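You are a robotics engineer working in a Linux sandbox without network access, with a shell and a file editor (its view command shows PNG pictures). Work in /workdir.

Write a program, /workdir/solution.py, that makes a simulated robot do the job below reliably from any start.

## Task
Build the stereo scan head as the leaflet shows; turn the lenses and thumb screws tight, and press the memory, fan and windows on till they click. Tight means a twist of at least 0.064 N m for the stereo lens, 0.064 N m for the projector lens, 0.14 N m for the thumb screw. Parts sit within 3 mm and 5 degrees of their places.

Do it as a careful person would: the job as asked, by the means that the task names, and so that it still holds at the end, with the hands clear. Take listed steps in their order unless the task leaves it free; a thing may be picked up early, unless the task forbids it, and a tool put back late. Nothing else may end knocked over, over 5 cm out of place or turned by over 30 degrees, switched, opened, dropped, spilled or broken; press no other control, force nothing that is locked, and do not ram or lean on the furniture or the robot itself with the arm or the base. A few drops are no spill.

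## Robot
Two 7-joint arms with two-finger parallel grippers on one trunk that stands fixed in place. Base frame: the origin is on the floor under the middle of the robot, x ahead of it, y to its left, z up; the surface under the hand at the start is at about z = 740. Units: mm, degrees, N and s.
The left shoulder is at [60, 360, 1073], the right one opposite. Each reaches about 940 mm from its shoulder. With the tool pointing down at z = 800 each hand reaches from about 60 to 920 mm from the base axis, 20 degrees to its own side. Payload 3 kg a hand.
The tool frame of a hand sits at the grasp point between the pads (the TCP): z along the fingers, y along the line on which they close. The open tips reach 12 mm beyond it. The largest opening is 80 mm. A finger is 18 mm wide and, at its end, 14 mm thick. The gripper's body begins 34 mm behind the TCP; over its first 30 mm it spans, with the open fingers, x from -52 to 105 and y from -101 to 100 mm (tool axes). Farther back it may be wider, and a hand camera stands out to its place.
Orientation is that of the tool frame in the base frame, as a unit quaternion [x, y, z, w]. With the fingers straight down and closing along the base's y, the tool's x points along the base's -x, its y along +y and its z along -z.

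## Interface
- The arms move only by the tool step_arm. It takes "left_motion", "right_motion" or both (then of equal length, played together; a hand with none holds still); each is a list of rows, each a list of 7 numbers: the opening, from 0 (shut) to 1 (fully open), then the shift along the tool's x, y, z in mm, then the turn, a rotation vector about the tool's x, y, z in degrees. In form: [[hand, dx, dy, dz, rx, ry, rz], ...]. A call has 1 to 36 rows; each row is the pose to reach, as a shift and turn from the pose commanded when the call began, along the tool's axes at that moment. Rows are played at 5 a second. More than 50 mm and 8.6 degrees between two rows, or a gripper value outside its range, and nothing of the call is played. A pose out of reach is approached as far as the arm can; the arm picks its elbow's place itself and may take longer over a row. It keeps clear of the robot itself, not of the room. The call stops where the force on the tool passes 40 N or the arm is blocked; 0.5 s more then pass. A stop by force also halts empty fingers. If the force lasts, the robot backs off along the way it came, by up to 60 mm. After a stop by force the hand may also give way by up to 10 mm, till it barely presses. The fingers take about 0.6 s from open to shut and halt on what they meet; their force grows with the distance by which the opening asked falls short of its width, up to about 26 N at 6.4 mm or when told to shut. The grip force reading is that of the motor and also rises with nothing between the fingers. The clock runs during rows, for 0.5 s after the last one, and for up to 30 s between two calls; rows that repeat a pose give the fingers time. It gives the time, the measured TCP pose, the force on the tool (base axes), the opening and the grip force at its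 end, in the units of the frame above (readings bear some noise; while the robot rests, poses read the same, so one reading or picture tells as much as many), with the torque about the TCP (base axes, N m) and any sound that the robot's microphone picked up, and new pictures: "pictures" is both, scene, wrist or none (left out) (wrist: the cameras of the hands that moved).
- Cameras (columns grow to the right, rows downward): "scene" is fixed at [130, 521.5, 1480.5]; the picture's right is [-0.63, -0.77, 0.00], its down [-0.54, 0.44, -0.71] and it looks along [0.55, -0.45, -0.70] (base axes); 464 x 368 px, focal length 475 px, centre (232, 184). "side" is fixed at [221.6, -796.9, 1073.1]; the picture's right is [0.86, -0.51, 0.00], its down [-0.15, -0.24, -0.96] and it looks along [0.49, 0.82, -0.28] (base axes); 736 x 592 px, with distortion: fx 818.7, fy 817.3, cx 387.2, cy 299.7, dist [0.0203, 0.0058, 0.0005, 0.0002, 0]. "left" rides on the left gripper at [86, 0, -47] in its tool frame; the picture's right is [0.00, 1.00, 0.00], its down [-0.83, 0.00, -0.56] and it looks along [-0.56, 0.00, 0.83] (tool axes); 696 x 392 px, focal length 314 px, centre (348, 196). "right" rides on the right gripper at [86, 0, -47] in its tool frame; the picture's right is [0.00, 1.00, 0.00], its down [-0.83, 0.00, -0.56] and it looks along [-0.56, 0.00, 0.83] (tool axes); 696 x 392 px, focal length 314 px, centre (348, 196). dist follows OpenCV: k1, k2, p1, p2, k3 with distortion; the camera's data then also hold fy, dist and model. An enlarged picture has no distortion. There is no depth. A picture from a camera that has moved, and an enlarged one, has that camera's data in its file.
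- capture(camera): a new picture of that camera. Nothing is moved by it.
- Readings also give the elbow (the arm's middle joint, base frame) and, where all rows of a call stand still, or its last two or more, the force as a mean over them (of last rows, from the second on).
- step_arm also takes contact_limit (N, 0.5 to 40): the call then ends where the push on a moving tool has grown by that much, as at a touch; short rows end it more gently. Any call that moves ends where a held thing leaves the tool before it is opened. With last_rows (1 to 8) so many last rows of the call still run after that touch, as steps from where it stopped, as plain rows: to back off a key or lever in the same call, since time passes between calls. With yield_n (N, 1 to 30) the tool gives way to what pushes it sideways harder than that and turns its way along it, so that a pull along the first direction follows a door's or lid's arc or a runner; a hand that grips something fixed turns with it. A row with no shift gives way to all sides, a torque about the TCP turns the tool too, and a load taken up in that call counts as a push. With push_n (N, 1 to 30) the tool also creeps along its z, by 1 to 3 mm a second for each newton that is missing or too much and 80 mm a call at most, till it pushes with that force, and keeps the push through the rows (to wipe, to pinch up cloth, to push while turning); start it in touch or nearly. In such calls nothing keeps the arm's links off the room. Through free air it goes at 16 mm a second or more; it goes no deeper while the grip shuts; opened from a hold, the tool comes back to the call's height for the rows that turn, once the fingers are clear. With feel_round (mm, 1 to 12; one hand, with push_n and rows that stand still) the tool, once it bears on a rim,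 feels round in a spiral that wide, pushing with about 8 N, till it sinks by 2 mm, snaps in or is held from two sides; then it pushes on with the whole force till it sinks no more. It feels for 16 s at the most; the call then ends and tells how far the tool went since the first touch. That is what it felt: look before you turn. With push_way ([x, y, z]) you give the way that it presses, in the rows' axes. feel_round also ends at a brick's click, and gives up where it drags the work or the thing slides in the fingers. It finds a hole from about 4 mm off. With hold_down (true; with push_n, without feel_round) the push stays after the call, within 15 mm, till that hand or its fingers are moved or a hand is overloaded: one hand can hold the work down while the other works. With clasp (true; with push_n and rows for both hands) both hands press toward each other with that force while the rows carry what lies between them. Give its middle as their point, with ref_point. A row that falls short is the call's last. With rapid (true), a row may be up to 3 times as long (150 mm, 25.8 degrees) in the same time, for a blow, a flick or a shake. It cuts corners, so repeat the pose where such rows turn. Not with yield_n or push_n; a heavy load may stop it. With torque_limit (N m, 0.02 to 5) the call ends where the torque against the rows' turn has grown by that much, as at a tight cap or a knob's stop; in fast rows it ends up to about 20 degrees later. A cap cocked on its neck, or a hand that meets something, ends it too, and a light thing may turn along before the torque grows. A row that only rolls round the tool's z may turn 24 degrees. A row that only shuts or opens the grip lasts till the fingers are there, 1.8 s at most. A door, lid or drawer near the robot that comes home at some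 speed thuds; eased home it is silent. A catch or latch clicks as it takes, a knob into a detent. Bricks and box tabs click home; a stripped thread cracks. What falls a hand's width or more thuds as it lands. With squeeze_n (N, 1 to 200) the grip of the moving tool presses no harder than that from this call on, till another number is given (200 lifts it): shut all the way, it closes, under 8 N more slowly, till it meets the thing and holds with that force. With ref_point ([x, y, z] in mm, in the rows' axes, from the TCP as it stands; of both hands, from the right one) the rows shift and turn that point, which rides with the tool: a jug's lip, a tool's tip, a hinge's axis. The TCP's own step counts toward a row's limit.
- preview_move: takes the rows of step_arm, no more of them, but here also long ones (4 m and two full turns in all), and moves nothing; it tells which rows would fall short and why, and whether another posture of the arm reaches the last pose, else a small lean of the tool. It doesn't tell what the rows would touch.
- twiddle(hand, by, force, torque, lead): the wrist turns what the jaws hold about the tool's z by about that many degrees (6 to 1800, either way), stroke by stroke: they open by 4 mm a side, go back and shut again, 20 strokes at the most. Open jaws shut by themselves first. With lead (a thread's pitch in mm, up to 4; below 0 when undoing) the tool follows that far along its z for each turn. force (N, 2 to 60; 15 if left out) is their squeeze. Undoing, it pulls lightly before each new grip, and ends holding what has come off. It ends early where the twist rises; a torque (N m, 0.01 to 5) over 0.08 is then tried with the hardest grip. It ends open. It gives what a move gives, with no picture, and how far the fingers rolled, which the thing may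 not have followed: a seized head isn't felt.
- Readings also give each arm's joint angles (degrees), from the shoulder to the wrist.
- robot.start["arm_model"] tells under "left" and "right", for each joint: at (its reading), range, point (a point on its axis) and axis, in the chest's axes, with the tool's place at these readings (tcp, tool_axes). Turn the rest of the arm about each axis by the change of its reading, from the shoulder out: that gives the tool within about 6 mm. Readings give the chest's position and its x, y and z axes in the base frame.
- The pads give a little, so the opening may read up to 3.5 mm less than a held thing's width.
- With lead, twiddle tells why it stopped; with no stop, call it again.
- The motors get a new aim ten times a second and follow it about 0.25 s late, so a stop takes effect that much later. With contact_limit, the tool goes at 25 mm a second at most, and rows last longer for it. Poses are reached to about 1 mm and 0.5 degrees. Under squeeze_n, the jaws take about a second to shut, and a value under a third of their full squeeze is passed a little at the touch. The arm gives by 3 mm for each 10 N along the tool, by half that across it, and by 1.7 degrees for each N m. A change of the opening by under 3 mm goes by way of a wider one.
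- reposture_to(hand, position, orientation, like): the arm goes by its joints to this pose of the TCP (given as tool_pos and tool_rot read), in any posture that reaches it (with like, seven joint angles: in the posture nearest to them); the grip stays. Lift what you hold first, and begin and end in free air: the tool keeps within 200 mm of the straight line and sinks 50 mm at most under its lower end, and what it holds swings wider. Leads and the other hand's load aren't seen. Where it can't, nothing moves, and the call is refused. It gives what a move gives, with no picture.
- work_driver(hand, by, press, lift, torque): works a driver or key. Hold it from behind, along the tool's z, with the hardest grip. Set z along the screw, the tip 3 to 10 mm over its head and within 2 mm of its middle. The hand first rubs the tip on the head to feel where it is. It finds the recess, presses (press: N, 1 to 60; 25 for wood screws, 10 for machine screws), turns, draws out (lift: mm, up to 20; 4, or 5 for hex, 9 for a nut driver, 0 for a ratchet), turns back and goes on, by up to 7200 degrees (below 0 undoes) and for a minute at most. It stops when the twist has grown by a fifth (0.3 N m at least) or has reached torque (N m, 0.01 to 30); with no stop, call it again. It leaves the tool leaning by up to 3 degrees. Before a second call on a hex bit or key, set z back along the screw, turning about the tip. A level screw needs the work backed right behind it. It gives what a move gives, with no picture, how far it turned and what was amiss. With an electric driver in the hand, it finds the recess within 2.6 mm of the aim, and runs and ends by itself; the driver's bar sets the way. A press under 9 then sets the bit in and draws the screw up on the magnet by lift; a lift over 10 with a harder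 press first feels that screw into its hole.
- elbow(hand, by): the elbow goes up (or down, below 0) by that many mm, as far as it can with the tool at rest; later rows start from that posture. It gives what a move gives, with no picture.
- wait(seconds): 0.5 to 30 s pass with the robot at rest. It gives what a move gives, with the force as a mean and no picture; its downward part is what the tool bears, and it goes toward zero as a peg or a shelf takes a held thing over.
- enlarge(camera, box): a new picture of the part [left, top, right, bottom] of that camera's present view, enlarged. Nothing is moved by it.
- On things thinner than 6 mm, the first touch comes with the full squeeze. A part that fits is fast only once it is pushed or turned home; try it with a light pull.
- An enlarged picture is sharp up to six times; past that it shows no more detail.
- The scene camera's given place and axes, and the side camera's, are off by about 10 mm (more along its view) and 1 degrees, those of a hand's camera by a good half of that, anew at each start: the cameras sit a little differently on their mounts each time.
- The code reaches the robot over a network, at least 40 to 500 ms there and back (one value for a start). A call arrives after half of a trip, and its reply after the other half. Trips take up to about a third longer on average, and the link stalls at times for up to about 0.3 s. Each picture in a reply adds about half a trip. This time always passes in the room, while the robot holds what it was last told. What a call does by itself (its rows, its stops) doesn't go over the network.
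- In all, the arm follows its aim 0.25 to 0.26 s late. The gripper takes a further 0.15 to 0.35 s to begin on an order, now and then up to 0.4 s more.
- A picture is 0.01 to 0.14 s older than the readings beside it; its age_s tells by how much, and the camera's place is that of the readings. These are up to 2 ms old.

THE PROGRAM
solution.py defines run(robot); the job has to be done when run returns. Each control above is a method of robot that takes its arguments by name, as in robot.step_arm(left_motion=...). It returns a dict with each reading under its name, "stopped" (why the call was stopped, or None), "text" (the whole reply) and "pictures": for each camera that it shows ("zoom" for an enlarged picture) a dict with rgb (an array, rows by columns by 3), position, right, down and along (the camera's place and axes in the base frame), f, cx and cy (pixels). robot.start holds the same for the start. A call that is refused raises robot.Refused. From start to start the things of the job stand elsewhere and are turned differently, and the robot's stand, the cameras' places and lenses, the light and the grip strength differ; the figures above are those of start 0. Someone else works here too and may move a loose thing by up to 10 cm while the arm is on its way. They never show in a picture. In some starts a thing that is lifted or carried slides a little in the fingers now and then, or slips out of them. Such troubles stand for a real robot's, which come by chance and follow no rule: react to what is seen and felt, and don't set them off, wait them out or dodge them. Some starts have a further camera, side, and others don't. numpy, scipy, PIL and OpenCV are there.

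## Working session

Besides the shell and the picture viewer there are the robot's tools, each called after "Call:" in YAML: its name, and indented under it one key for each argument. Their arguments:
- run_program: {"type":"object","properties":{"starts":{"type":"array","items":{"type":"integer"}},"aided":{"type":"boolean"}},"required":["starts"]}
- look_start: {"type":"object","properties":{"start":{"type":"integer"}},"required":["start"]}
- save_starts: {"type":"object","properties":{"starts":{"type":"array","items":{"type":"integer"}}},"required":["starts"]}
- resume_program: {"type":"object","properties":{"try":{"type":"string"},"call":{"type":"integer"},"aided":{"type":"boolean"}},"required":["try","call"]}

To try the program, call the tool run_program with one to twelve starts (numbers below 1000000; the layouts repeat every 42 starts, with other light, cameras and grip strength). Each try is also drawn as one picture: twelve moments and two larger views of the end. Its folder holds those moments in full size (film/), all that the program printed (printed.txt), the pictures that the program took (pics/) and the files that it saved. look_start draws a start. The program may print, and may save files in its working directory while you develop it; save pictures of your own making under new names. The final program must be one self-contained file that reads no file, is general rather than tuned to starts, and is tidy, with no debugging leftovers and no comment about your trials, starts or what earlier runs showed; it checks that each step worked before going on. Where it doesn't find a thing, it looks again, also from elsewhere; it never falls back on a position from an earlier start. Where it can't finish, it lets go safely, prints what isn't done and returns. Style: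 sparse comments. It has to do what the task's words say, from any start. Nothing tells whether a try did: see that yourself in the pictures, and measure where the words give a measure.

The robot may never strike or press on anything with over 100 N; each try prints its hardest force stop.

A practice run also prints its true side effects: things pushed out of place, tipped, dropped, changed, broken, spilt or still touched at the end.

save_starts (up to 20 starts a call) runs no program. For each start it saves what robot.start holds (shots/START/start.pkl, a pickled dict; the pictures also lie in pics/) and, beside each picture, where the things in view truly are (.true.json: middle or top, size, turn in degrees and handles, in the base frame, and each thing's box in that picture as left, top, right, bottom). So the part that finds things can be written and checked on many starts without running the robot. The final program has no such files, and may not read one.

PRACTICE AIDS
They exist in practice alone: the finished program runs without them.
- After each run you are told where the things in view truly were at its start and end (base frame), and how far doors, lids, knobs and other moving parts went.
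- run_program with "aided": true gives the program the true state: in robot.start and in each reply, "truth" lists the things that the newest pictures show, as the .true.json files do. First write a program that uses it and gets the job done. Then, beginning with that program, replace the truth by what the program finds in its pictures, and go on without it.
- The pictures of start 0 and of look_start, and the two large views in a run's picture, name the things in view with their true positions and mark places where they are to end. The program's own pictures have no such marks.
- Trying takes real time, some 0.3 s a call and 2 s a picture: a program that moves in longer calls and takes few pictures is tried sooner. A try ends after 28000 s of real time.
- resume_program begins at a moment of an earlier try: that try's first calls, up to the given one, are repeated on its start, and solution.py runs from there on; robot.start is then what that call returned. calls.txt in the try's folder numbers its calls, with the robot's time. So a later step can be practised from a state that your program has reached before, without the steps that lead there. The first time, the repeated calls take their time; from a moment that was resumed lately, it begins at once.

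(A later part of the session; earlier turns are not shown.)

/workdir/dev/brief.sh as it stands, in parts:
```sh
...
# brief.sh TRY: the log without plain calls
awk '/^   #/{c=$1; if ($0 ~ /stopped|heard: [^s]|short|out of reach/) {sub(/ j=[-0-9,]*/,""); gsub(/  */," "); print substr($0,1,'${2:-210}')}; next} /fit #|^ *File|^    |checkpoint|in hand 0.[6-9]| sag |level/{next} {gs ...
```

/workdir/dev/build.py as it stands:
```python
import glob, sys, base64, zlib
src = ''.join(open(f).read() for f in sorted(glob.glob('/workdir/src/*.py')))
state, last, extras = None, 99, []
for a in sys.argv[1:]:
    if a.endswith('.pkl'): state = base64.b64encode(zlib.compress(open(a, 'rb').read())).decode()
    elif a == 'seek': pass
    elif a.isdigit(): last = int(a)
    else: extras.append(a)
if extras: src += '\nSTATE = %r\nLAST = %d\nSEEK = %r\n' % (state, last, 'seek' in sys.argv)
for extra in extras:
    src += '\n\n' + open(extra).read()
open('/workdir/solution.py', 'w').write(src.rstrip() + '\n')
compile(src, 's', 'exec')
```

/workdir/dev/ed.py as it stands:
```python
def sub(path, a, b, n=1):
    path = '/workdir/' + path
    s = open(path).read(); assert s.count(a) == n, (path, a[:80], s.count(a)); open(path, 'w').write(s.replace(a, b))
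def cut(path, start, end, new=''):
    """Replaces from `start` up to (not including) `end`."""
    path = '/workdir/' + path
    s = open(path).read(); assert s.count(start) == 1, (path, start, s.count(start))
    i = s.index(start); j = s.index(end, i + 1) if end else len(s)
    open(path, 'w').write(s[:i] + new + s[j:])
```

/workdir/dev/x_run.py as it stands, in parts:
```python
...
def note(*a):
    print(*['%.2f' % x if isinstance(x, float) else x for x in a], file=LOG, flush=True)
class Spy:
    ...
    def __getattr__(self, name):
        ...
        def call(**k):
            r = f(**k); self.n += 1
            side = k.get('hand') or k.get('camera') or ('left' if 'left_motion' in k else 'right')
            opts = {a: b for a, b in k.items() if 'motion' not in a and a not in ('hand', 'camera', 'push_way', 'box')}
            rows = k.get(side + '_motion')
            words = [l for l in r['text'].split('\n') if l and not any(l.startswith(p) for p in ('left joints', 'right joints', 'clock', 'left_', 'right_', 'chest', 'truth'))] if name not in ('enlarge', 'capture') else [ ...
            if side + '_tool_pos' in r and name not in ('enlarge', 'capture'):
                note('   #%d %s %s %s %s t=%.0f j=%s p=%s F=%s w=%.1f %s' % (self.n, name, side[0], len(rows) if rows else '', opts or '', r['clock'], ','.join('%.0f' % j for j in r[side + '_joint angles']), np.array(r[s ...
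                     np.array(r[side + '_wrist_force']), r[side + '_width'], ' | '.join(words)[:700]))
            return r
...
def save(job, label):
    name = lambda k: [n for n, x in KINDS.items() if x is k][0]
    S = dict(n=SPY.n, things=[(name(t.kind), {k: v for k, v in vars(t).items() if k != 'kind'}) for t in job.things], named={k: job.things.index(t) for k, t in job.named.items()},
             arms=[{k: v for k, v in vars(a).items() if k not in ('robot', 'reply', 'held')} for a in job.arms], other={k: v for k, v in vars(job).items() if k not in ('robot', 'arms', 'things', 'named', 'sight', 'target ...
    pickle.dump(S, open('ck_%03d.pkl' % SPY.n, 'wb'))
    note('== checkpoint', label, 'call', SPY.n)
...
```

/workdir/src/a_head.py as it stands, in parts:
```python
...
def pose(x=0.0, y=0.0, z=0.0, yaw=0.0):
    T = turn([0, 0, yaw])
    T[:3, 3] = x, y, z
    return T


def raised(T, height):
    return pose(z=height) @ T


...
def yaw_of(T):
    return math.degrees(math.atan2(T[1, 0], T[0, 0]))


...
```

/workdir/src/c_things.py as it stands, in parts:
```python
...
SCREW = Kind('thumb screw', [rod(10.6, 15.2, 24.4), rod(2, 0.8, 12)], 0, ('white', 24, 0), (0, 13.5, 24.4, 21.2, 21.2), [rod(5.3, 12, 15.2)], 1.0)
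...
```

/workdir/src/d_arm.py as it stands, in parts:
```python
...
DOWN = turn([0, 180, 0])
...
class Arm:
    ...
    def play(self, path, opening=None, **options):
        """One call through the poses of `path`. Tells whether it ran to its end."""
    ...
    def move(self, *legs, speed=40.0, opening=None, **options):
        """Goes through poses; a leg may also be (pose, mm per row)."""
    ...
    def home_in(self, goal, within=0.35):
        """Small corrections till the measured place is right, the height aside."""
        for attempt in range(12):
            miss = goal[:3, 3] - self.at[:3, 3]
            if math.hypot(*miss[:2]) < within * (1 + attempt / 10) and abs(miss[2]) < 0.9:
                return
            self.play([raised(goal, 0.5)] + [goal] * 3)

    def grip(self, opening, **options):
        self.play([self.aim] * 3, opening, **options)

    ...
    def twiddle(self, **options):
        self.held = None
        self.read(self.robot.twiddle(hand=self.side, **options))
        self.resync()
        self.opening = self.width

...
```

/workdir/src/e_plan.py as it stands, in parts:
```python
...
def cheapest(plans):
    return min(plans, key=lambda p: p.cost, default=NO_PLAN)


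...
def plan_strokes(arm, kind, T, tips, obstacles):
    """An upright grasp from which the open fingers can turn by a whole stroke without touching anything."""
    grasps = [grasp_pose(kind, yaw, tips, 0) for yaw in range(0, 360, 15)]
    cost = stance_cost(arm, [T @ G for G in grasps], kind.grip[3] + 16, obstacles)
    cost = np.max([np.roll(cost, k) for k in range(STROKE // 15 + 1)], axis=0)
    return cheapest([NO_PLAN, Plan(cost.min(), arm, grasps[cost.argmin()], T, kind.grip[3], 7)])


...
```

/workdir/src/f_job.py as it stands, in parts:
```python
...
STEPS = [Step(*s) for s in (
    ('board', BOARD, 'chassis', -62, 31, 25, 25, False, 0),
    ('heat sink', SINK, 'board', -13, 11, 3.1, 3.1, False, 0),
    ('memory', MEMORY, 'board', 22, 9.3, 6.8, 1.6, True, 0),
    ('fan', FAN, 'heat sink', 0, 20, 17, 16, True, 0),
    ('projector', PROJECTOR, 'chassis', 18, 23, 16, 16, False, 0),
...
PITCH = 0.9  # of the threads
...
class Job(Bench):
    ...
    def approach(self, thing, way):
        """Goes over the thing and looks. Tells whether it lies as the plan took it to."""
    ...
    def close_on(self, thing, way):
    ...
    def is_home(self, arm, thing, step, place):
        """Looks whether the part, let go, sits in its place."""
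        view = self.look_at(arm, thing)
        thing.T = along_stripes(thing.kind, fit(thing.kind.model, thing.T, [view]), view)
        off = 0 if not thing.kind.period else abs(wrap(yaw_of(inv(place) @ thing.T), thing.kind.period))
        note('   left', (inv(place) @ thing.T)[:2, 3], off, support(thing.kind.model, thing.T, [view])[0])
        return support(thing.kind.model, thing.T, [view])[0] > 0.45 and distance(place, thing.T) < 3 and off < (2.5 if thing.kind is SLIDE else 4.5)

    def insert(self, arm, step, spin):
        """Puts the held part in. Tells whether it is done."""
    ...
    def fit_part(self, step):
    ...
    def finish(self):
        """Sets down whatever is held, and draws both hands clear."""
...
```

```bash
cd /workdir; python3 - <<'E'
import sys; sys.path.insert(0,'dev')
from ed import sub
sub('dev/x_run.py', "F=%s w=%.1f %s' % (", "F=%s M=%.3f g=%.0f w=%.1f %s' % (")
sub('dev/x_run.py', "np.array(r[side + '_wrist_force']), r[side + '_width']", "np.array(r[side + '_wrist_force']), r[side + '_wrist_torque'][2], r[side + '_gripper_force'], r[side + '_width']")
E
cat > dev/e_tq.py <<'E'
def experiment(job):
    def manual(arm, start, stride, n, **opt):
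        arm.move(start); arm.home_in(start, 0.6)
        arm.grip(0)
        for i in range(n):
            a = arm.aim
            arm.play([a @ pose(yaw=stride * k / 3) for k in (1, 2, 3, 3, 3)], **opt)
            if arm.reply['stopped']: break
        arm.grip(arm.width + 9)
    def tighten(thing, step, goal):
        depth, obstacles = step.rest - step.seat, job.obstacles(thing)
        tips = thing.kind.grip[1] - 0.75 * depth + goal[2, 3] - thing.T[2, 3]
        way = cheapest(plan_strokes(arm, thing.kind, thing.T, tips, obstacles) for arm in job.arms)
        if not job.approach(thing, way): return False
        arm, start = way.arm, thing.T @ way.grasp
        job.close_on(thing, way)
        note('=== fast manual strokes')
        for i in range(15):
            arm.grip(0)
            a = arm.aim
            arm.play([a @ pose(yaw=k) for k in (20, 40, 60, 80, 100, 120, 120)], torque_limit=0.18)
            arm.grip(arm.width + 9)
            arm.move(start); arm.home_in(start, 0.9)
        note('=== slow manual strokes')
        for i in range(6):
            manual(arm, start, 30, 4)
        save(job, 'tight')
        for dz in (-2, 2, 4):
            note('=== depth', dz)
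            manual(arm, raised(start, dz), 15, 4)
        note('=== torque limit')
        manual(arm, start, 30, 2, torque_limit=0.17)
        manual(arm, start, 6, 6, torque_limit=0.17)
        arm.move(start)
        arm.move((raised(arm.aim, 20), 8), (raised(arm.aim, 45), 15), opening=way.width + 14)
        job.is_home(arm, thing, step, goal)
        return True
    job.tighten = tighten
    for name in ('cover', 'left screw'):
        step, = [s for s in STEPS if s.name == name]
        job.fit_part(step); save(job, step.name)
    job.finish()
E
python3 dev/build.py dev/x_run.py dev/e_tq.py
```

```text
(no output)
```

Call:
run_program:
  starts: [43,47,50,51]

```text
start 43: the program ran to its end; ended at 164 s after 71 calls; force stops 0; side effects: none; picture: runs/032_start43/film.png
truly, at the start (base frame, mm): scanner chassis middle [694.0, 23.0, 782.0], turned -87.0 degrees; processor board middle [650.0, 307.0, 746.0], turned -90.0 degrees; copper heat sink middle [571.0, 206.0, 750.0], turned -76.0 degrees; camera module middle [580.0, -262.0, 756.0], turned -110.0 degrees; camera module middle [545.0, -342.0, 756.0], turned -82.0 degrees; pattern projector middle [649.0, -435.0, 755.0], turned -109.0 degrees; stripe slide middle [731.0, -370.0, 748.0], turned -107.0 degrees; texture camera middle [663.0, -286.0, 768.0], turned -64.0 degrees; drying cartridge middle [776.0, -395.0, 755.0], turned -58.0 degrees; scanner cover middle [826.0, 38.0, 776.0], turned -87.0 degrees; cooling fan middle [566.0, 277.0, 746.0], turned -120.0 degrees; memory module middle [831.0, 278.0, 770.0], turned -100.0 degrees; stereo lens middle [732.0, -241.0, 757.0], turned -96.0 degrees; stereo lens middle [784.0, -334.0, 757.0], turned -61.0 degrees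; projector lens middle [605.0, -182.0, 757.0], turned -51.0 degrees; thumb screw middle [844.0, 353.0, 758.0], turned -100.0 degrees
truly, at the end (base frame, mm): scanner chassis middle [694.0, 23.0, 782.0], turned -87.0 degrees; processor board middle [650.0, 307.0, 746.0], turned -90.0 degrees; copper heat sink middle [571.0, 206.0, 750.0], turned -76.0 degrees; camera module middle [580.0, -262.0, 756.0], turned -110.0 degrees; camera module middle [545.0, -342.0, 756.0], turned -82.0 degrees; pattern projector middle [649.0, -435.0, 755.0], turned -109.0 degrees; stripe slide middle [731.0, -370.0, 748.0], turned -107.0 degrees; texture camera middle [663.0, -286.0, 768.0], turned -64.0 degrees; drying cartridge middle [776.0, -395.0, 755.0], turned -58.0 degrees; scanner cover middle [694.0, 23.0, 792.0], turned -87.0 degrees; cooling fan middle [566.0, 277.0, 746.0], turned -120.0 degrees; memory module middle [831.0, 278.0, 770.0], turned -100.0 degrees; stereo lens middle [732.0, -241.0, 757.0], turned -96.0 degrees; stereo lens middle [784.0, -334.0, 757.0], turned -61.0 degrees; projector lens middle [605.0, -182.0, 757.0], turned -51.0 degrees; thumb screw middle [844.0, 353.0, 758.0], turned -100.0 degrees
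2 AttributeError("Can't get local object 'experiment.<locals>.tighten'")

start 47: the program ran to its end; ended at 176 s after 81 calls; force stops 0; side effects: none; picture: runs/032_start47/film.png
truly, at the start (base frame, mm): scanner chassis middle [694.0, -2.0, 782.0], turned -82.0 degrees; processor board middle [681.0, 249.0, 746.0], turned -98.0 degrees; copper heat sink middle [596.0, 112.0, 750.0], turned -88.0 degrees; camera module middle [534.0, -216.0, 756.0], turned -101.0 degrees; camera module middle [520.0, -265.0, 756.0], turned -95.0 degrees; pattern projector middle [540.0, -406.0, 755.0], turned -123.0 degrees; stripe slide middle [635.0, -388.0, 748.0], turned -106.0 degrees; texture camera middle [801.0, -320.0, 768.0], turned -82.0 degrees; drying cartridge middle [849.0, -330.0, 755.0], turned -112.0 degrees; scanner cover middle [829.0, -106.0, 776.0], turned -89.0 degrees; cooling fan middle [547.0, 187.0, 746.0], turned -94.0 degrees; memory module middle [871.0, 253.0, 770.0], turned -58.0 degrees; stereo lens middle [572.0, -167.0, 757.0], turned -93.0 degrees; stereo lens middle [693.0, -238.0, 757.0], turned -89.0 degrees; projector lens middle [745.0, -233.0, 757.0], turned -90.0 degrees; thumb screw middle [831.0, 318.0, 758.0], turned -58.0 degrees
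truly, at the end (base frame, mm): scanner chassis middle [694.0, -2.0, 782.0], turned -82.0 degrees; processor board middle [681.0, 249.0, 746.0], turned -98.0 degrees; copper heat sink middle [596.0, 112.0, 750.0], turned -88.0 degrees; camera module middle [534.0, -216.0, 756.0], turned -101.0 degrees; camera module middle [520.0, -265.0, 756.0], turned -95.0 degrees; pattern projector middle [540.0, -406.0, 755.0], turned -123.0 degrees; stripe slide middle [635.0, -388.0, 748.0], turned -106.0 degrees; texture camera middle [801.0, -320.0, 768.0], turned -82.0 degrees; drying cartridge middle [849.0, -330.0, 755.0], turned -112.0 degrees; scanner cover middle [695.0, -2.0, 792.0], turned -82.0 degrees; cooling fan middle [547.0, 187.0, 746.0], turned -94.0 degrees; memory module middle [871.0, 253.0, 770.0], turned -58.0 degrees; stereo lens middle [572.0, -167.0, 757.0], turned -93.0 degrees; stereo lens middle [693.0, -238.0, 757.0], turned -89.0 degrees; projector lens middle [745.0, -233.0, 757.0], turned -90.0 degrees; thumb screw middle [831.0, 318.0, 758.0], turned -58.0 degrees
2 AttributeError("Can't get local object 'experiment.<locals>.tighten'")

start 50: the program ran to its end; ended at 207 s after 80 calls; force stops 0; side effects: none; picture: runs/032_start50/film.png
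truly, at the start (base frame, mm): scanner chassis middle [674.0, 17.0, 782.0], turned -105.0 degrees; processor board middle [689.0, 299.0, 746.0], turned -108.0 degrees; copper heat sink middle [548.0, 235.0, 750.0], turned -116.0 degrees; camera module middle [689.0, -211.0, 756.0], turned -95.0 degrees; camera module middle [584.0, -315.0, 756.0], turned -94.0 degrees; pattern projector middle [603.0, -419.0, 755.0], turned -106.0 degrees; stripe slide middle [670.0, -424.0, 748.0], turned -106.0 degrees; texture camera middle [785.0, -288.0, 768.0], turned -106.0 degrees; drying cartridge middle [800.0, -366.0, 755.0], turned -100.0 degrees; scanner cover middle [860.0, 42.0, 776.0], turned -83.0 degrees; cooling fan middle [525.0, 337.0, 746.0], turned -84.0 degrees; memory module middle [871.0, 282.0, 770.0], turned -69.0 degrees; stereo lens middle [666.0, -265.0, 757.0], turned -109.0 degrees; stereo lens middle [669.0, -345.0, 757.0], turned -100.0 degrees; projector lens middle [750.0, -219.0, 757.0], turned -108.0 degrees; thumb screw middle [844.0, 353.0, 758.0], turned -69.0 degrees
truly, at the end (base frame, mm): scanner chassis middle [674.0, 17.0, 782.0], turned -105.0 degrees; processor board middle [689.0, 299.0, 746.0], turned -108.0 degrees; copper heat sink middle [548.0, 235.0, 750.0], turned -116.0 degrees; camera module middle [689.0, -211.0, 756.0], turned -95.0 degrees; camera module middle [584.0, -315.0, 756.0], turned -94.0 degrees; pattern projector middle [603.0, -419.0, 755.0], turned -106.0 degrees; stripe slide middle [670.0, -424.0, 748.0], turned -106.0 degrees; texture camera middle [785.0, -288.0, 768.0], turned -106.0 degrees; drying cartridge middle [800.0, -366.0, 755.0], turned -100.0 degrees; scanner cover middle [674.0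, 17.0, 792.0], turned -105.0 degrees; cooling fan middle [525.0, 337.0, 746.0], turned -84.0 degrees; memory module middle [871.0, 282.0, 770.0], turned -69.0 degrees; stereo lens middle [666.0, -265.0, 757.0], turned -109.0 degrees; stereo lens middle [669.0, -345.0, 757.0], turned -100.0 degrees; projector lens middle [750.0, -219.0, 757.0], turned -108.0 degrees; thumb screw middle [844.0, 353.0, 758.0], turned -69.0 degrees
2 AttributeError("Can't get local object 'experiment.<locals>.tighten'")

start 51: the program ran to its end; ended at 188 s after 88 calls; force stops 0; side effects: none; picture: runs/032_start51/film.png
truly, at the start (base frame, mm): scanner chassis middle [702.0, 18.0, 782.0], turned -86.0 degrees; processor board middle [667.0, 292.0, 746.0], turned -98.0 degrees; copper heat sink middle [565.0, 162.0, 750.0], turned -98.0 degrees; camera module middle [545.0, -190.0, 756.0], turned -127.0 degrees; camera module middle [574.0, -278.0, 756.0], turned -83.0 degrees; pattern projector middle [608.0, -421.0, 755.0], turned -68.0 degrees; stripe slide middle [532.0, -393.0, 748.0], turned -125.0 degrees; texture camera middle [820.0, -291.0, 768.0], turned -65.0 degrees; drying cartridge middle [708.0, -344.0, 755.0], turned -106.0 degrees; scanner cover middle [814.0, -18.0, 776.0], turned -89.0 degrees; cooling fan middle [518.0, 230.0, 746.0], turned -94.0 degrees; memory module middle [880.0, 268.0, 770.0], turned -111.0 degrees; stereo lens middle [585.0, -109.0, 757.0], turned -104.0 degrees; stereo lens middle [649.0, -238.0, 757.0], turned -89.0 degrees; projector lens middle [720.0, -246.0, 757.0], turned -103.0 degrees; thumb screw middle [907.0, 339.0, 758.0], turned -111.0 degrees
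truly, at the end (base frame, mm): scanner chassis middle [702.0, 18.0, 782.0], turned -86.0 degrees; processor board middle [667.0, 292.0, 746.0], turned -98.0 degrees; copper heat sink middle [565.0, 162.0, 750.0], turned -98.0 degrees; camera module middle [545.0, -190.0, 756.0], turned -127.0 degrees; camera module middle [574.0, -278.0, 756.0], turned -83.0 degrees; pattern projector middle [608.0, -421.0, 755.0], turned -68.0 degrees; stripe slide middle [532.0, -393.0, 748.0], turned -125.0 degrees; texture camera middle [820.0, -291.0, 768.0], turned -65.0 degrees; drying cartridge middle [708.0, -344.0, 755.0], turned -106.0 degrees; scanner cover middle [702.0, 19.0, 792.0], turned -86.0 degrees; cooling fan middle [518.0, 230.0, 746.0], turned -94.0 degrees; memory module middle [880.0, 268.0, 770.0], turned -111.0 degrees; stereo lens middle [585.0, -109.0, 757.0], turned -104.0 degrees; stereo lens middle [649.0, -238.0, 757.0], turned -89.0 degrees; projector lens middle [720.0, -246.0, 757.0], turned -103.0 degrees; thumb screw middle [907.0, 339.0, 758.0], turned -111.0 degrees
2 AttributeError("Can't get local object 'experiment.<locals>.tighten'")
```

```bash
cd /workdir; sed -i "s/'named', 'sight', 'target')}/'named', 'sight', 'target') and not callable(v)}/" dev/x_run.py; python3 dev/build.py dev/x_run.py dev/e_tq.py
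```

```text
(no output)
```

Call:
run_program:
  starts: [43,47,51]

```text
start 43: the program ran to its end; ended at 521 s after 250 calls; force stops 0; side effects: none; picture: runs/033_start43/film.png
truly, at the start (base frame, mm): scanner chassis middle [694.0, 23.0, 782.0], turned -87.0 degrees; processor board middle [650.0, 307.0, 746.0], turned -90.0 degrees; copper heat sink middle [571.0, 206.0, 750.0], turned -76.0 degrees; camera module middle [580.0, -262.0, 756.0], turned -110.0 degrees; camera module middle [545.0, -342.0, 756.0], turned -82.0 degrees; pattern projector middle [649.0, -435.0, 755.0], turned -109.0 degrees; stripe slide middle [731.0, -370.0, 748.0], turned -107.0 degrees; texture camera middle [663.0, -286.0, 768.0], turned -64.0 degrees; drying cartridge middle [776.0, -395.0, 755.0], turned -58.0 degrees; scanner cover middle [826.0, 38.0, 776.0], turned -87.0 degrees; cooling fan middle [566.0, 277.0, 746.0], turned -120.0 degrees; memory module middle [831.0, 278.0, 770.0], turned -100.0 degrees; stereo lens middle [732.0, -241.0, 757.0], turned -96.0 degrees; stereo lens middle [784.0, -334.0, 757.0], turned -61.0 degrees; projector lens middle [605.0, -182.0, 757.0], turned -51.0 degrees; thumb screw middle [844.0, 353.0, 758.0], turned -100.0 degrees
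truly, at the end (base frame, mm): scanner chassis middle [694.0, 22.0, 782.0], turned -87.0 degrees; processor board middle [650.0, 307.0, 746.0], turned -90.0 degrees; copper heat sink middle [571.0, 206.0, 750.0], turned -76.0 degrees; camera module middle [580.0, -262.0, 756.0], turned -110.0 degrees; camera module middle [545.0, -342.0, 756.0], turned -82.0 degrees; pattern projector middle [649.0, -435.0, 755.0], turned -109.0 degrees; stripe slide middle [731.0, -370.0, 748.0], turned -107.0 degrees; texture camera middle [663.0, -286.0, 768.0], turned -64.0 degrees; drying cartridge middle [776.0, -395.0, 755.0], turned -58.0 degrees; scanner cover middle [694.0, 22.0, 792.0], turned -87.0 degrees; cooling fan middle [566.0, 277.0, 746.0], turned -120.0 degrees; memory module middle [831.0, 278.0, 770.0], turned -100.0 degrees; stereo lens middle [732.0, -241.0, 757.0], turned -96.0 degrees; stereo lens middle [784.0, -334.0, 757.0], turned -61.0 degrees; projector lens middle [605.0, -182.0, 757.0], turned -51.0 degrees; thumb screw middle [685.0, 192.0, 829.0], turned -158.0 degrees
3 ValueError('<<run_path>.Thing object at 0x7f69084d7ad0> is not in list')

start 47: the program ran to its end; ended at 557 s after 262 calls; force stops 0; side effects: none; picture: runs/033_start47/film.png
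truly, at the start (base frame, mm): scanner chassis middle [694.0, -2.0, 782.0], turned -82.0 degrees; processor board middle [681.0, 249.0, 746.0], turned -98.0 degrees; copper heat sink middle [596.0, 112.0, 750.0], turned -88.0 degrees; camera module middle [534.0, -216.0, 756.0], turned -101.0 degrees; camera module middle [520.0, -265.0, 756.0], turned -95.0 degrees; pattern projector middle [540.0, -406.0, 755.0], turned -123.0 degrees; stripe slide middle [635.0, -388.0, 748.0], turned -106.0 degrees; texture camera middle [801.0, -320.0, 768.0], turned -82.0 degrees; drying cartridge middle [849.0, -330.0, 755.0], turned -112.0 degrees; scanner cover middle [829.0, -106.0, 776.0], turned -89.0 degrees; cooling fan middle [547.0, 187.0, 746.0], turned -94.0 degrees; memory module middle [871.0, 253.0, 770.0], turned -58.0 degrees; stereo lens middle [572.0, -167.0, 757.0], turned -93.0 degrees; stereo lens middle [693.0, -238.0, 757.0], turned -89.0 degrees; projector lens middle [745.0, -233.0, 757.0], turned -90.0 degrees; thumb screw middle [831.0, 318.0, 758.0], turned -58.0 degrees
truly, at the end (base frame, mm): scanner chassis middle [693.0, -2.0, 782.0], turned -82.0 degrees; processor board middle [681.0, 249.0, 746.0], turned -98.0 degrees; copper heat sink middle [596.0, 112.0, 750.0], turned -88.0 degrees; camera module middle [534.0, -216.0, 756.0], turned -101.0 degrees; camera module middle [520.0, -265.0, 756.0], turned -95.0 degrees; pattern projector middle [540.0, -406.0, 755.0], turned -123.0 degrees; stripe slide middle [635.0, -388.0, 748.0], turned -106.0 degrees; texture camera middle [801.0, -320.0, 768.0], turned -82.0 degrees; drying cartridge middle [849.0, -330.0, 755.0], turned -112.0 degrees; scanner cover middle [693.0, -3.0,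 792.0], turned -82.0 degrees; cooling fan middle [547.0, 187.0, 746.0], turned -94.0 degrees; memory module middle [871.0, 253.0, 770.0], turned -58.0 degrees; stereo lens middle [572.0, -167.0, 757.0], turned -93.0 degrees; stereo lens middle [693.0, -238.0, 757.0], turned -89.0 degrees; projector lens middle [745.0, -233.0, 757.0], turned -90.0 degrees; thumb screw middle [668.0, 166.0, 829.0], turned -117.0 degrees
3 ValueError('<<run_path>.Thing object at 0x7f8120fa7ad0> is not in list')

start 51: the program ran to its end; ended at 558 s after 268 calls; force stops 0; side effects: none; picture: runs/033_start51/film.png
truly, at the start (base frame, mm): scanner chassis middle [702.0, 18.0, 782.0], turned -86.0 degrees; processor board middle [667.0, 292.0, 746.0], turned -98.0 degrees; copper heat sink middle [565.0, 162.0, 750.0], turned -98.0 degrees; camera module middle [545.0, -190.0, 756.0], turned -127.0 degrees; camera module middle [574.0, -278.0, 756.0], turned -83.0 degrees; pattern projector middle [608.0, -421.0, 755.0], turned -68.0 degrees; stripe slide middle [532.0, -393.0, 748.0], turned -125.0 degrees; texture camera middle [820.0, -291.0, 768.0], turned -65.0 degrees; drying cartridge middle [708.0, -344.0, 755.0], turned -106.0 degrees; scanner cover middle [814.0, -18.0, 776.0], turned -89.0 degrees; cooling fan middle [518.0, 230.0, 746.0], turned -94.0 degrees; memory module middle [880.0, 268.0, 770.0], turned -111.0 degrees; stereo lens middle [585.0, -109.0, 757.0], turned -104.0 degrees; stereo lens middle [649.0, -238.0, 757.0], turned -89.0 degrees; projector lens middle [720.0, -246.0, 757.0], turned -103.0 degrees; thumb screw middle [907.0, 339.0, 758.0], turned -111.0 degrees
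truly, at the end (base frame, mm): scanner chassis middle [701.0, 19.0, 782.0], turned -86.0 degrees; processor board middle [667.0, 292.0, 746.0], turned -98.0 degrees; copper heat sink middle [565.0, 162.0, 750.0], turned -98.0 degrees; camera module middle [545.0, -190.0, 756.0], turned -127.0 degrees; camera module middle [574.0, -278.0, 756.0], turned -83.0 degrees; pattern projector middle [608.0, -421.0, 755.0], turned -68.0 degrees; stripe slide middle [532.0, -393.0, 748.0], turned -125.0 degrees; texture camera middle [820.0, -291.0, 768.0], turned -65.0 degrees; drying cartridge middle [708.0, -344.0, 755.0], turned -106.0 degrees; scanner cover middle [701.0, 19.0, 792.0], turned -86.0 degrees; cooling fan middle [518.0, 230.0, 746.0], turned -94.0 degrees; memory module middle [880.0, 268.0, 770.0], turned -111.0 degrees; stereo lens middle [585.0, -109.0, 757.0], turned -104.0 degrees; stereo lens middle [649.0, -238.0, 757.0], turned -89.0 degrees; projector lens middle [720.0, -246.0, 757.0], turned -103.0 degrees; thumb screw middle [907.0, 339.0, 758.0], turned -111.0 degrees
3 ValueError('<<run_path>.Thing object at 0x7fb9c89555b0> is not in list')
```

```bash
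cd /workdir; for s in 43 47 51; do echo == $s; awk '/=== /{p=1; printf "\n%s\n", $0} p && /step_arm/{match($0,/M=[-0-9.]+/); m=substr($0,RSTART+2,RLENGTH-2); match($0,/w=[0-9.]+/); w=substr($0,RSTART+2,RLENGTH-2); match($0,/g=[0-9.]+/); g=substr($0,RSTART+2,RLENGTH-2); if (w+0<23) printf "%s(%s,%s)%s ", m, w, g, ($0 ~ /stopped/ ? "STOP" : ""); else printf "| "}' runs/033_start$s/log.txt; echo; done; grep -h stopped runs/033_start*/log.txt | sed -e 's/ j=[-0-9,]*//' -e 's/  */ /g' | cut -c1-420
```

```text
== 43

=== fast manual strokes
-0.010(20.4,44) 0.000(20.4,44) | | | 0.000(20.7,44) 0.000(20.7,44) | | 0.000(20.9,44) -0.020(20.9,44) | | -0.010(20.4,44) -0.010(20.4,43) | | -0.020(20.6,44) -0.050(20.6,44) | | -0.040(20.8,44) -0.040(20.8,44) | | -0.010(20.7,44) -0.050(20.7,43) | | -0.060(20.8,44) 0.010(20.8,44) | | -0.010(20.7,44) -0.010(20.7,44) | | 0.020(21.0,44) -0.050(21.0,44) | | 0.000(20.4,44) -0.050(20.4,44) | | -0.030(20.4,44) -0.020(20.4,44) | | | 0.020(20.6,45) 0.020(20.6,44) | | 0.010(20.6,44) -0.020(20.6,44) | | 0.010(20.6,44) -0.020(20.3,44) | | 
=== slow manual strokes
| -0.030(20.5,44) 0.000(20.5,44) 0.020(20.5,44) -0.010(20.5,44) -0.030(20.5,44) | | | | 0.010(20.8,44) -0.020(20.8,44) -0.010(20.8,44) -0.020(20.8,44) -0.040(20.8,44) | | 0.040(20.3,44) 0.000(20.3,44) -0.040(20.3,44) 0.000(20.3,44) 0.010(20.3,44) | | 0.000(20.5,44) 0.200(20.7,44) 0.130(20.7,44) 0.140(20.4,44) 0.020(20.4,44) | | -0.110(20.4,43) 0.320(20.4,43) 0.270(20.4,44) 0.160(20.6,44) 0.050(20.6,44) | | 0.090(20.6,44) 0.150(20.6,44) 0.230(20.3,44) 0.170(20.6,44) 0.120(20.9,44) | 
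=== depth -2
| -0.110(20.7,44) 0.140(20.6,44) 0.290(20.4,44) 0.100(20.5,44) 0.160(20.5,44) | 
=== depth 2
| -0.030(20.7,44) 0.210(20.5,44) 0.060(20.5,44) 0.210(20.5,44) 0.200(20.8,44) | 
=== depth 4
| -0.160(20.2,44) 0.180(20.1,44) 0.060(20.1,44) 0.130(19.9,44) 0.250(20.2,44) | 
=== torque limit
| 0.100(20.2,44) -0.260(20.4,44)STOP | | 0.110(20.6,44) -0.170(20.8,44)STOP | | | | | | | | | | | | | 
== 47

=== fast manual strokes
-0.010(20.8,39) 0.030(20.9,39) | | 0.010(21.0,38) -0.010(21.0,39) | | 0.020(20.6,39) -0.020(20.6,39) | | 0.030(20.9,39) -0.020(20.9,39) | | -0.020(20.7,38) -0.010(20.7,39) | | | | | -0.010(20.8,39) -0.020(20.8,39) | | 0.000(20.6,39) 0.010(20.6,39) | | 0.000(21.1,39) 0.000(21.1,39) | | -0.020(20.7,39) -0.060(20.7,39) | | 0.020(20.6,39) -0.030(20.6,39) | | 0.020(20.6,39) -0.010(20.6,39) | | | 0.000(20.4,38) -0.030(20.4,39) | | | 0.030(20.6,39) -0.030(20.6,39) | | -0.020(20.9,39) 0.000(20.6,39) | | 0.070(20.4,39) -0.020(20.4,39) | | 
=== slow manual strokes
| 0.010(20.5,39) 0.000(20.5,39) -0.010(20.5,38) -0.010(20.5,39) -0.010(20.5,40) | | 0.040(20.4,39) -0.010(20.4,39) 0.000(20.4,39) -0.040(20.4,39) -0.030(20.4,39) | | -0.030(20.5,39) -0.010(20.5,39) 0.020(20.5,38) -0.020(20.5,39) -0.020(20.5,39) | | 0.010(20.8,39) 0.040(20.4,39) 0.060(20.6,39) 0.180(20.7,39) -0.030(20.6,39) | | 0.040(20.3,39) 0.090(20.6,39) 0.210(20.4,40) 0.200(20.5,39) 0.180(20.5,40) | | | 0.070(20.4,39) 0.160(20.4,39) 0.210(20.5,39) 0.210(20.5,39) 0.200(20.6,39) | 
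=== depth -2
| | | -0.150(20.7,39) 0.110(20.7,40) 0.030(20.5,39) 0.070(20.7,39) 0.260(20.5,39) | 
=== depth 2
| | 0.020(20.1,39) 0.130(20.4,39) 0.090(20.4,39) 0.060(20.8,39) 0.210(20.5,39) | 
=== depth 4
| | -0.080(20.1,39) 0.180(20.2,39) 0.100(20.3,39) 0.070(20.3,39) 0.220(20.3,39) | 
=== torque limit
| | | -0.020(20.4,39) -0.240(20.4,39)STOP | | -0.090(20.6,39) 0.010(20.6,39)STOP | | | | | | | | | | | | | 
== 51

=== fast manual strokes
-0.010(20.8,23) -0.010(20.8,23) | | -0.020(21.2,23) 0.000(21.2,23) | | | | 0.030(21.2,22) 0.020(21.1,23) | | | -0.010(21.1,23) 0.000(21.1,23) | | 0.030(21.1,23) -0.010(21.1,23) | | 0.010(20.8,23) 0.030(20.8,23) | | -0.020(20.8,23) -0.010(20.8,23) | | | 0.010(20.8,24) -0.030(20.8,23) | | 0.000(21.1,23) -0.030(21.1,22) | | -0.040(20.9,23) -0.050(20.9,24) | | | | | -0.010(20.9,23) 0.000(20.5,23) | | -0.030(20.5,23) -0.010(20.5,23) | | 0.030(20.9,23) 0.030(20.9,23) | | 0.010(20.6,23) 0.010(20.6,23) | | -0.010(21.2,23) -0.050(21.2,23) | | | 
=== slow manual strokes
| 0.000(20.9,23) 0.030(20.9,23) -0.020(20.9,23) -0.030(20.9,23) -0.030(20.9,23) | | 0.020(21.0,23) -0.040(21.0,23) -0.010(21.0,23) 0.000(21.0,23) 0.000(21.0,23) | | 0.000(21.0,23) -0.010(21.0,23) -0.030(21.0,22) 0.010(21.0,23) 0.000(21.0,23) | | 0.010(20.9,23) 0.040(20.6,23) 0.050(20.8,23) -0.020(20.8,23) -0.010(20.7,23) | | 0.070(20.8,23) 0.120(20.9,23) 0.060(20.9,24) 0.020(21.0,23) -0.050(21.0,23) | | | | | -0.010(20.7,23) 0.150(21.0,24) 0.020(20.7,22) 0.040(20.9,23) 0.020(20.9,23) | 
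=== depth -2
| 0.090(20.8,23) -0.020(20.9,23) 0.030(21.0,23) 0.090(20.9,23) 0.090(20.8,23) | 
=== depth 2
| | 0.000(20.7,23) 0.080(20.8,23) 0.040(20.9,23) -0.060(20.9,23) 0.060(20.8,23) | 
=== depth 4
| -0.020(20.7,23) 0.050(20.5,23) -0.010(20.6,23) -0.010(20.7,23) 0.110(20.7,24) | 
=== torque limit
| | -0.130(20.7,22) 0.050(20.7,22)STOP | | 0.000(20.8,23) 0.100(20.8,23) 0.150(20.8,23) 0.110(20.6,24) 0.040(20.5,23) 0.030(20.5,23) -0.080(20.5,23)STOP | | | | | | | | | | | | 
 #228 step_arm l 5 {'torque_limit': 0.17} t=479 p=[685.1 192.1 844.4] F=[ 1.4 1.5 -0.6] M=-0.260 g=44 w=20.4 stopped in row 2 (left hand): the torque grew by the amount asked; the commanded pose is now the measured one
 #232 step_arm l 5 {'torque_limit': 0.17} t=485 p=[684.5 192.3 843.4] F=[ 0.7 -0.2 -0.1] M=-0.170 g=44 w=20.8 stopped in row 4 (left hand): the torque grew by the amount asked; the commanded pose is now the measured one
 #240 step_arm l 5 {'torque_limit': 0.17} t=514 p=[668.2 166. 844.2] F=[ 0.5 -0.6 0.7] M=-0.240 g=39 w=20.4 stopped in row 2 (left hand): the torque grew by the amount asked; the commanded pose is now the measured one
 #244 step_arm l 5 {'torque_limit': 0.17} t=520 p=[668.6 165.8 844.3] F=[-0.1 0.6 0.3] M=0.010 g=39 w=20.6 stopped in row 5 (left hand): the torque grew by the amount asked; the commanded pose is now the measured one
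 #242 step_arm l 5 {'torque_limit': 0.17} t=511 p=[688.9 188.2 843.3] F=[-1.2 -0.1 -0.6] M=0.050 g=22 w=20.7 stopped in row 3 (left hand): the torque grew by the amount asked; the commanded pose is now the measured one
 #251 step_arm l 5 {'torque_limit': 0.17} t=526 p=[689.8 187.9 843.9] F=[0.5 0.3 0.8] M=-0.080 g=23 w=20.5 stopped in row 3 (left hand): the torque grew by the amount asked; the commanded pose is now the measured one
```

```bash
cd /workdir; tail -42 runs/033_start51/log.txt | sed -e 's/ j=[-0-9,]*//' -e 's/  */ /g' | cut -c1-220; grep -l crack runs/*/log.txt
```

```text
 left [ 1.12 -1.22] 0 0.18
== checkpoint left screw call 255
 #256 step_arm l 17 t=535 p=[520.6 15. 790.2] F=[ 0.5 -0.3 0.4] M=0.030 g=0 w=34.5 
 fit #257 ['SCREW'] moved [ 0. -0. 0.] [-0. 0. 0.] support 0.01 1.00
 SLID 1.40 0.01
 #258 step_arm l 7 {'contact_limit': 4} t=538 p=[520.1 15.3 765.5] F=[-0.7 1.1 0.5] M=-0.010 g=0 w=34.5 
 #259 step_arm l 10 {'push_n': 3} t=540 p=[519.6 15.5 752.8] F=[ 0.1 -1. 0.4] M=0.020 g=0 w=34.5 
 #260 step_arm l 4 {'push_n': 1} t=542 p=[519.5 15.5 752.3] F=[-0.4 -0.6 2.1] M=-0.020 g=0 w=34.4 
 #261 step_arm l 3 t=544 p=[519.4 15.2 752.4] F=[-2.2 -0.6 1.9] M=0.010 g=0 w=45.2 
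 #262 step_arm l 6 t=545 p=[520.2 15.7 786.7] F=[ 0.6 -0.3 -0.7] M=0.010 g=0 w=45.6 
 #263 step_arm l 19 t=550 p=[511.1 10.2 844.7] F=[ 0.1 0.1 -0.7] M=-0.030 g=0 w=79.5 
 #265 step_arm l 17 t=554 p=[499.5 51.3 835.7] F=[-0.6 -0.8 0.3] M=0.010 g=0 w=79.5 
 #267 step_arm l 18 t=558 p=[498.7 3.9 843.1] F=[-0.5 -0.4 -0.1] M=0.000 g=0 w=79.5 
 sighting thumb screw 0.01 0.82 [531.29 -0.31 738.87] 23.83
 picture s268 rejected
Traceback (most recent call last):
 File "solution.py", line 2189, in run
 if 'experiment' in globals(): return experiment(job)
 ~~~~~~~~~~^^^^^
 File "solution.py", line 2239, in experiment
 job.finish()
 ~~~~~~~~~~^^
 File "solution.py", line 2075, in finish
 self.lay_aside(arm)
 ~~~~~~~~~~~~~~^^^^^
 File "solution.py", line 1869, in lay_aside
 self.put_down(arm, thing.stood if thing.stood is not None else next((w.goal for w in options if w.arm), resting(thing.kind, thing.T, spot)))
 ~~~~~~~~~~~~~^^^^^^^^^^^^^^^^^^^^^^^^^^^^^^^^^^^^^^^^^^^^^^^^^^^^^^^^^^^^^^^^^^^^^^^^^^^^^^^^^^^^^^^^^^^^^^^^^^^^^^^^^^^^^^^^^^^^^^^^^^^^^^^
 File "solution.py", line 1863, in put_down
 self.find_anew(thing)
 ~~~~~~~~~~~~~~^^^^^^^
 File "solution.py", line 1874, in find_anew
 self.seek(thing.kind, thing.T)
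 ~~~~~~~~~^^^^^^^^^^^^^^^^^^^^^
 File "solution.py", line 2137, in _saved_seek
 if WATCH: self.lost = (kind.name, last); save(self, 'seek')
 ~~~~^^^^^^^^^^^^^^
 File "solution.py", line 2164, in save
 S = dict(n=SPY.n, things=[(name(t.kind), {k: v for k, v in vars(t).items() if k != 'kind'}) for t in job.things], named={k: job.things.index(t) for k, t in job.named.items()},
 ~~~~~~~~~~~~~~~~^^^
ValueError: <<run_path>.Thing object at 0x7fb9c89555b0> is not in list
```

```bash
cd /workdir; f=$(ls shots/0/pics/*.true.json | head -1); head -c 900 $f; echo; grep -n "truth" dev/*.py | head
```

```text
{"time_s": 0.0, "things": [{"name": "scanner chassis", "centre": [696.0, 22.0, 782.0], "size": [380.0, 78.0, 84.0], "yaw": -97.0, "tilt": 0, "foot_top_z": [740.0, 824.0], "box": [101, 178, 391, 268]}, {"name": "processor board", "centre": [798.0, 235.0, 746.0], "size": [78.0, 42.0, 11.0], "yaw": -90.0, "tilt": 0, "foot_top_z": [740.0, 751.0], "box": [373, 252, 422, 273]}, {"name": "copper heat sink", "centre": [526.0, 221.0, 750.0], "size": [28.0, 28.0, 20.0], "yaw": -88.0, "tilt": 0, "foot_top_z": [740.0, 760.0], "box": [392, 87, 420, 117]}, {"name": "camera module", "centre": [567.0, -158.0, 756.0], "size": [30.0, 30.0, 32.0], "yaw": -91.0, "tilt": 0, "foot_top_z": [740.0, 772.0], "box": [72, 120, 120, 153]}, {"name": "camera module", "centre": [574.0, -298.0, 756.0], "size": [30.0, 30.0, 32.0], "yaw": -72.0, "tilt": 0, "foot_top_z": [740.0, 772.0], "box": [0, 127, 17, 151]}, {"name": 
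dev/e_data.py:47:            truth = R.capture(camera='left' if last[1] >= 0 else 'right').get('truth', [])
dev/e_data.py:48:            truth = truth['things'] if isinstance(truth, dict) else truth
dev/e_data.py:49:            mine = [t for t in truth if kind.name.split()[-1] in t['name'] and (kind.name in t['name'] or t['name'] in kind.name or 'window' in kind.name)
dev/e_data.py:51:            note('DROP', kind.name, last, mine, [t['name'] for t in truth] if not mine else '')
dev/e_data.py:57:            pickle.dump(dict(kind=name(kind), last=last, truth=t if mine else None, things=[(name(o.kind), o.T) for o in job.things], leaflet=job.leaflet,
dev/o5.py:4:    V,truth=survey(s); cal=load(f'/workdir/dev/cal_s{s}.pkl')
dev/o6.py:4:    V,truth=survey(s); cal=load(f'/workdir/dev/cal_s{s}.pkl')
dev/o6.py:6:    t=[x for x in truth if x['name']=='scanner cover'][0]
dev/o6.py:12:    m=[x for x in truth if x['name']=='memory module'][0]
dev/t_cal.py:5:    V,truth=survey(s); t=[x for x in truth if x['name']=='scanner chassis'][0]
```

```bash
cd /workdir; cat > dev/e_tq.py <<'E'
def experiment(job):
    def true_yaw(arm, thing):
        truth = SPY.capture(camera=arm.side).get('truth', [])
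        truth = truth['things'] if isinstance(truth, dict) else truth
        t = min(truth, key=lambda t: np.linalg.norm(np.array(t['centre']) - thing.middle))
        note('TRUE', t['name'], t['yaw'], t['centre'][2], 'hand', yaw_of(arm.at @ DOWN), 'M', arm.reply[arm.side + '_wrist_torque'][2])
    def back(arm, start):
        arm.grip(arm.width + 9); arm.move(start); arm.home_in(start, 0.9)
    def stroke(arm, start, by=120, **opt):
        a = arm.aim
        arm.play([a] * 5 + [a @ pose(yaw=by * k / 6) for k in (1, 2, 3, 4, 5, 6)], 0, **opt)
    def creep(arm, thing, stride, n, stop=9, every=1):
        arm.grip(0)
        for i in range(n):
            a = arm.aim
            arm.play([a @ pose(yaw=stride)] * 2)
            if i % every == 0: true_yaw(arm, thing)
            if abs(arm.reply[arm.side + '_wrist_torque'][2]) > stop: break
    def tighten(thing, step, goal):
        depth, obstacles = step.rest - step.seat, job.obstacles(thing)
        tips = thing.kind.grip[1] - 0.75 * depth + goal[2, 3] - thing.T[2, 3]
        way = cheapest(plan_strokes(arm, thing.kind, thing.T, tips, obstacles) for arm in job.arms)
        if not job.approach(thing, way): return False
        arm, start = way.arm, thing.T @ way.grasp
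        job.close_on(thing, way); arm.held = None
        thing.T = raised(thing.T, -depth)
        if thing.kind is SCREW:
            back(arm, start)
            note('=== manual strokes')
            for i in range(24):
                stroke(arm, start, torque_limit=0.08 if i < 18 else 0.05)
                stopped = arm.reply['stopped']
                if i > 15 or stopped: true_yaw(arm, thing)
                back(arm, start)
                if stopped and i > 15: break
            note('=== loosen'); stroke(arm, arm.move(start @ pose(yaw=70)), -60); true_yaw(arm, thing); back(arm, start)
            note('=== creep'); creep(arm, thing, 6, 18); back(arm, start)
            note('=== limit strokes')
            for i in range(4):
                stroke(arm, start, torque_limit=0.19); true_yaw(arm, thing); back(arm, start)
            note('=== plain strokes')
            for i in range(4):
                stroke(arm, start); true_yaw(arm, thing); back(arm, start)
            true_yaw(arm, thing)
            note('=== twiddle')
            for i in range(3):
                arm.twiddle(by=120, force=40, torque=0.19, lead=PITCH); true_yaw(arm, thing); arm.move(start); arm.home_in(start, 0.9)
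        else:
            note('=== twiddle')
            for i in range(14):
                arm.twiddle(by=120, force=15, torque=0.102, lead=PITCH)
                stopped = arm.reply['stopped']
                if i > 6: true_yaw(arm, thing)
                arm.move(start); arm.home_in(start, 0.9)
                if stopped: break
            note('=== loosen'); arm.move(start @ pose(yaw=60)); creep(arm, thing, -4, 12); 
            note('=== creep'); creep(arm, thing, 4, 20, 0.2); back(arm, start)
            note('=== plain strokes')
            for i in range(2):
                stroke(arm, start); true_yaw(arm, thing); back(arm, start)
        arm.move((raised(arm.aim, 20), 8), (raised(arm.aim, 45), 15), opening=way.width + 14)
        return True
    job.tighten = tighten
    for name in ('left camera', 'left lens', 'cover', 'left screw'):
        step, = [s for s in STEPS if s.name == name]
        job.fit_part(step); save(job, step.name)
    job.finish()
E
python3 dev/build.py dev/x_run.py dev/e_tq.py
```

```text
(no output)
```

Call:
run_program:
  starts: [43,51]
  aided: true

```text
start 43: the program ran to its end; ended at 828 s after 401 calls; force stops 0; side effects: none; picture: runs/034_start43/film.png
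truly, at the start (base frame, mm): scanner chassis middle [694.0, 23.0, 782.0], turned -87.0 degrees; processor board middle [650.0, 307.0, 746.0], turned -90.0 degrees; copper heat sink middle [571.0, 206.0, 750.0], turned -76.0 degrees; camera module middle [580.0, -262.0, 756.0], turned -110.0 degrees; camera module middle [545.0, -342.0, 756.0], turned -82.0 degrees; pattern projector middle [649.0, -435.0, 755.0], turned -109.0 degrees; stripe slide middle [731.0, -370.0, 748.0], turned -107.0 degrees; texture camera middle [663.0, -286.0, 768.0], turned -64.0 degrees; drying cartridge middle [776.0, -395.0, 755.0], turned -58.0 degrees; scanner cover middle [826.0, 38.0, 776.0], turned -87.0 degrees; cooling fan middle [566.0, 277.0, 746.0], turned -120.0 degrees; memory module middle [831.0, 278.0, 770.0], turned -100.0 degrees; stereo lens middle [732.0, -241.0, 757.0], turned -96.0 degrees; stereo lens middle [784.0, -334.0, 757.0], turned -61.0 degrees; projector lens middle [605.0, -182.0, 757.0], turned -51.0 degrees; thumb screw middle [844.0, 353.0, 758.0], turned -100.0 degrees
truly, at the end (base frame, mm): scanner chassis middle [693.0, 22.0, 782.0], turned -87.0 degrees; processor board middle [650.0, 307.0, 746.0], turned -90.0 degrees; copper heat sink middle [571.0, 206.0, 750.0], turned -76.0 degrees; camera module middle [687.0, 147.0, 772.0], turned -88.0 degrees; camera module middle [545.0, -342.0, 756.0], turned -82.0 degrees; pattern projector middle [649.0, -435.0, 755.0], turned -109.0 degrees; stripe slide middle [731.0, -370.0, 748.0], turned -107.0 degrees; texture camera middle [663.0, -286.0, 768.0], turned -64.0 degrees; drying cartridge middle [776.0, -395.0, 755.0], turned -58.0 degrees; scanner cover middle [693.0, 22.0, 792.0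], turned -87.0 degrees; cooling fan middle [566.0, 277.0, 746.0], turned -120.0 degrees; memory module middle [831.0, 278.0, 770.0], turned -100.0 degrees; stereo lens middle [687.0, 147.0, 801.0], turned -79.0 degrees; stereo lens middle [784.0, -334.0, 757.0], turned -61.0 degrees; projector lens middle [605.0, -182.0, 757.0], turned -51.0 degrees; thumb screw middle [684.0, 192.0, 829.0], turned -152.0 degrees

start 51: the program ran to its end; ended at 804 s after 384 calls; force stops 0; side effects: none; picture: runs/034_start51/film.png
truly, at the start (base frame, mm): scanner chassis middle [702.0, 18.0, 782.0], turned -86.0 degrees; processor board middle [667.0, 292.0, 746.0], turned -98.0 degrees; copper heat sink middle [565.0, 162.0, 750.0], turned -98.0 degrees; camera module middle [545.0, -190.0, 756.0], turned -127.0 degrees; camera module middle [574.0, -278.0, 756.0], turned -83.0 degrees; pattern projector middle [608.0, -421.0, 755.0], turned -68.0 degrees; stripe slide middle [532.0, -393.0, 748.0], turned -125.0 degrees; texture camera middle [820.0, -291.0, 768.0], turned -65.0 degrees; drying cartridge middle [708.0, -344.0, 755.0], turned -106.0 degrees; scanner cover middle [814.0, -18.0, 776.0], turned -89.0 degrees; cooling fan middle [518.0, 230.0, 746.0], turned -94.0 degrees; memory module middle [880.0, 268.0, 770.0], turned -111.0 degrees; stereo lens middle [585.0, -109.0, 757.0], turned -104.0 degrees; stereo lens middle [649.0, -238.0, 757.0], turned -89.0 degrees; projector lens middle [720.0, -246.0, 757.0], turned -103.0 degrees; thumb screw middle [907.0, 339.0, 758.0], turned -111.0 degrees
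truly, at the end (base frame, mm): scanner chassis middle [701.0, 18.0, 782.0], turned -86.0 degrees; processor board middle [667.0, 292.0, 746.0], turned -98.0 degrees; copper heat sink middle [565.0, 162.0, 750.0], turned -98.0 degrees; camera module middle [693.0, 143.0, 772.0], turned -87.0 degrees; camera module middle [574.0, -278.0, 756.0], turned -83.0 degrees; pattern projector middle [608.0, -421.0, 755.0], turned -68.0 degrees; stripe slide middle [532.0, -393.0, 748.0], turned -125.0 degrees; texture camera middle [820.0, -291.0, 768.0], turned -65.0 degrees; drying cartridge middle [708.0, -344.0, 755.0], turned -106.0 degrees; scanner cover middle [701.0, 18.0, 792.0], turned -86.0 degrees; cooling fan middle [518.0, 230.0, 746.0], turned -94.0 degrees; memory module middle [880.0, 268.0, 770.0], turned -111.0 degrees; stereo lens middle [693.0, 143.0, 801.0], turned -85.0 degrees; stereo lens middle [649.0, -238.0, 757.0], turned -89.0 degrees; projector lens middle [720.0, -246.0, 757.0], turned -103.0 degrees; thumb screw middle [689.0, 188.0, 829.0], turned 151.0 degrees
```

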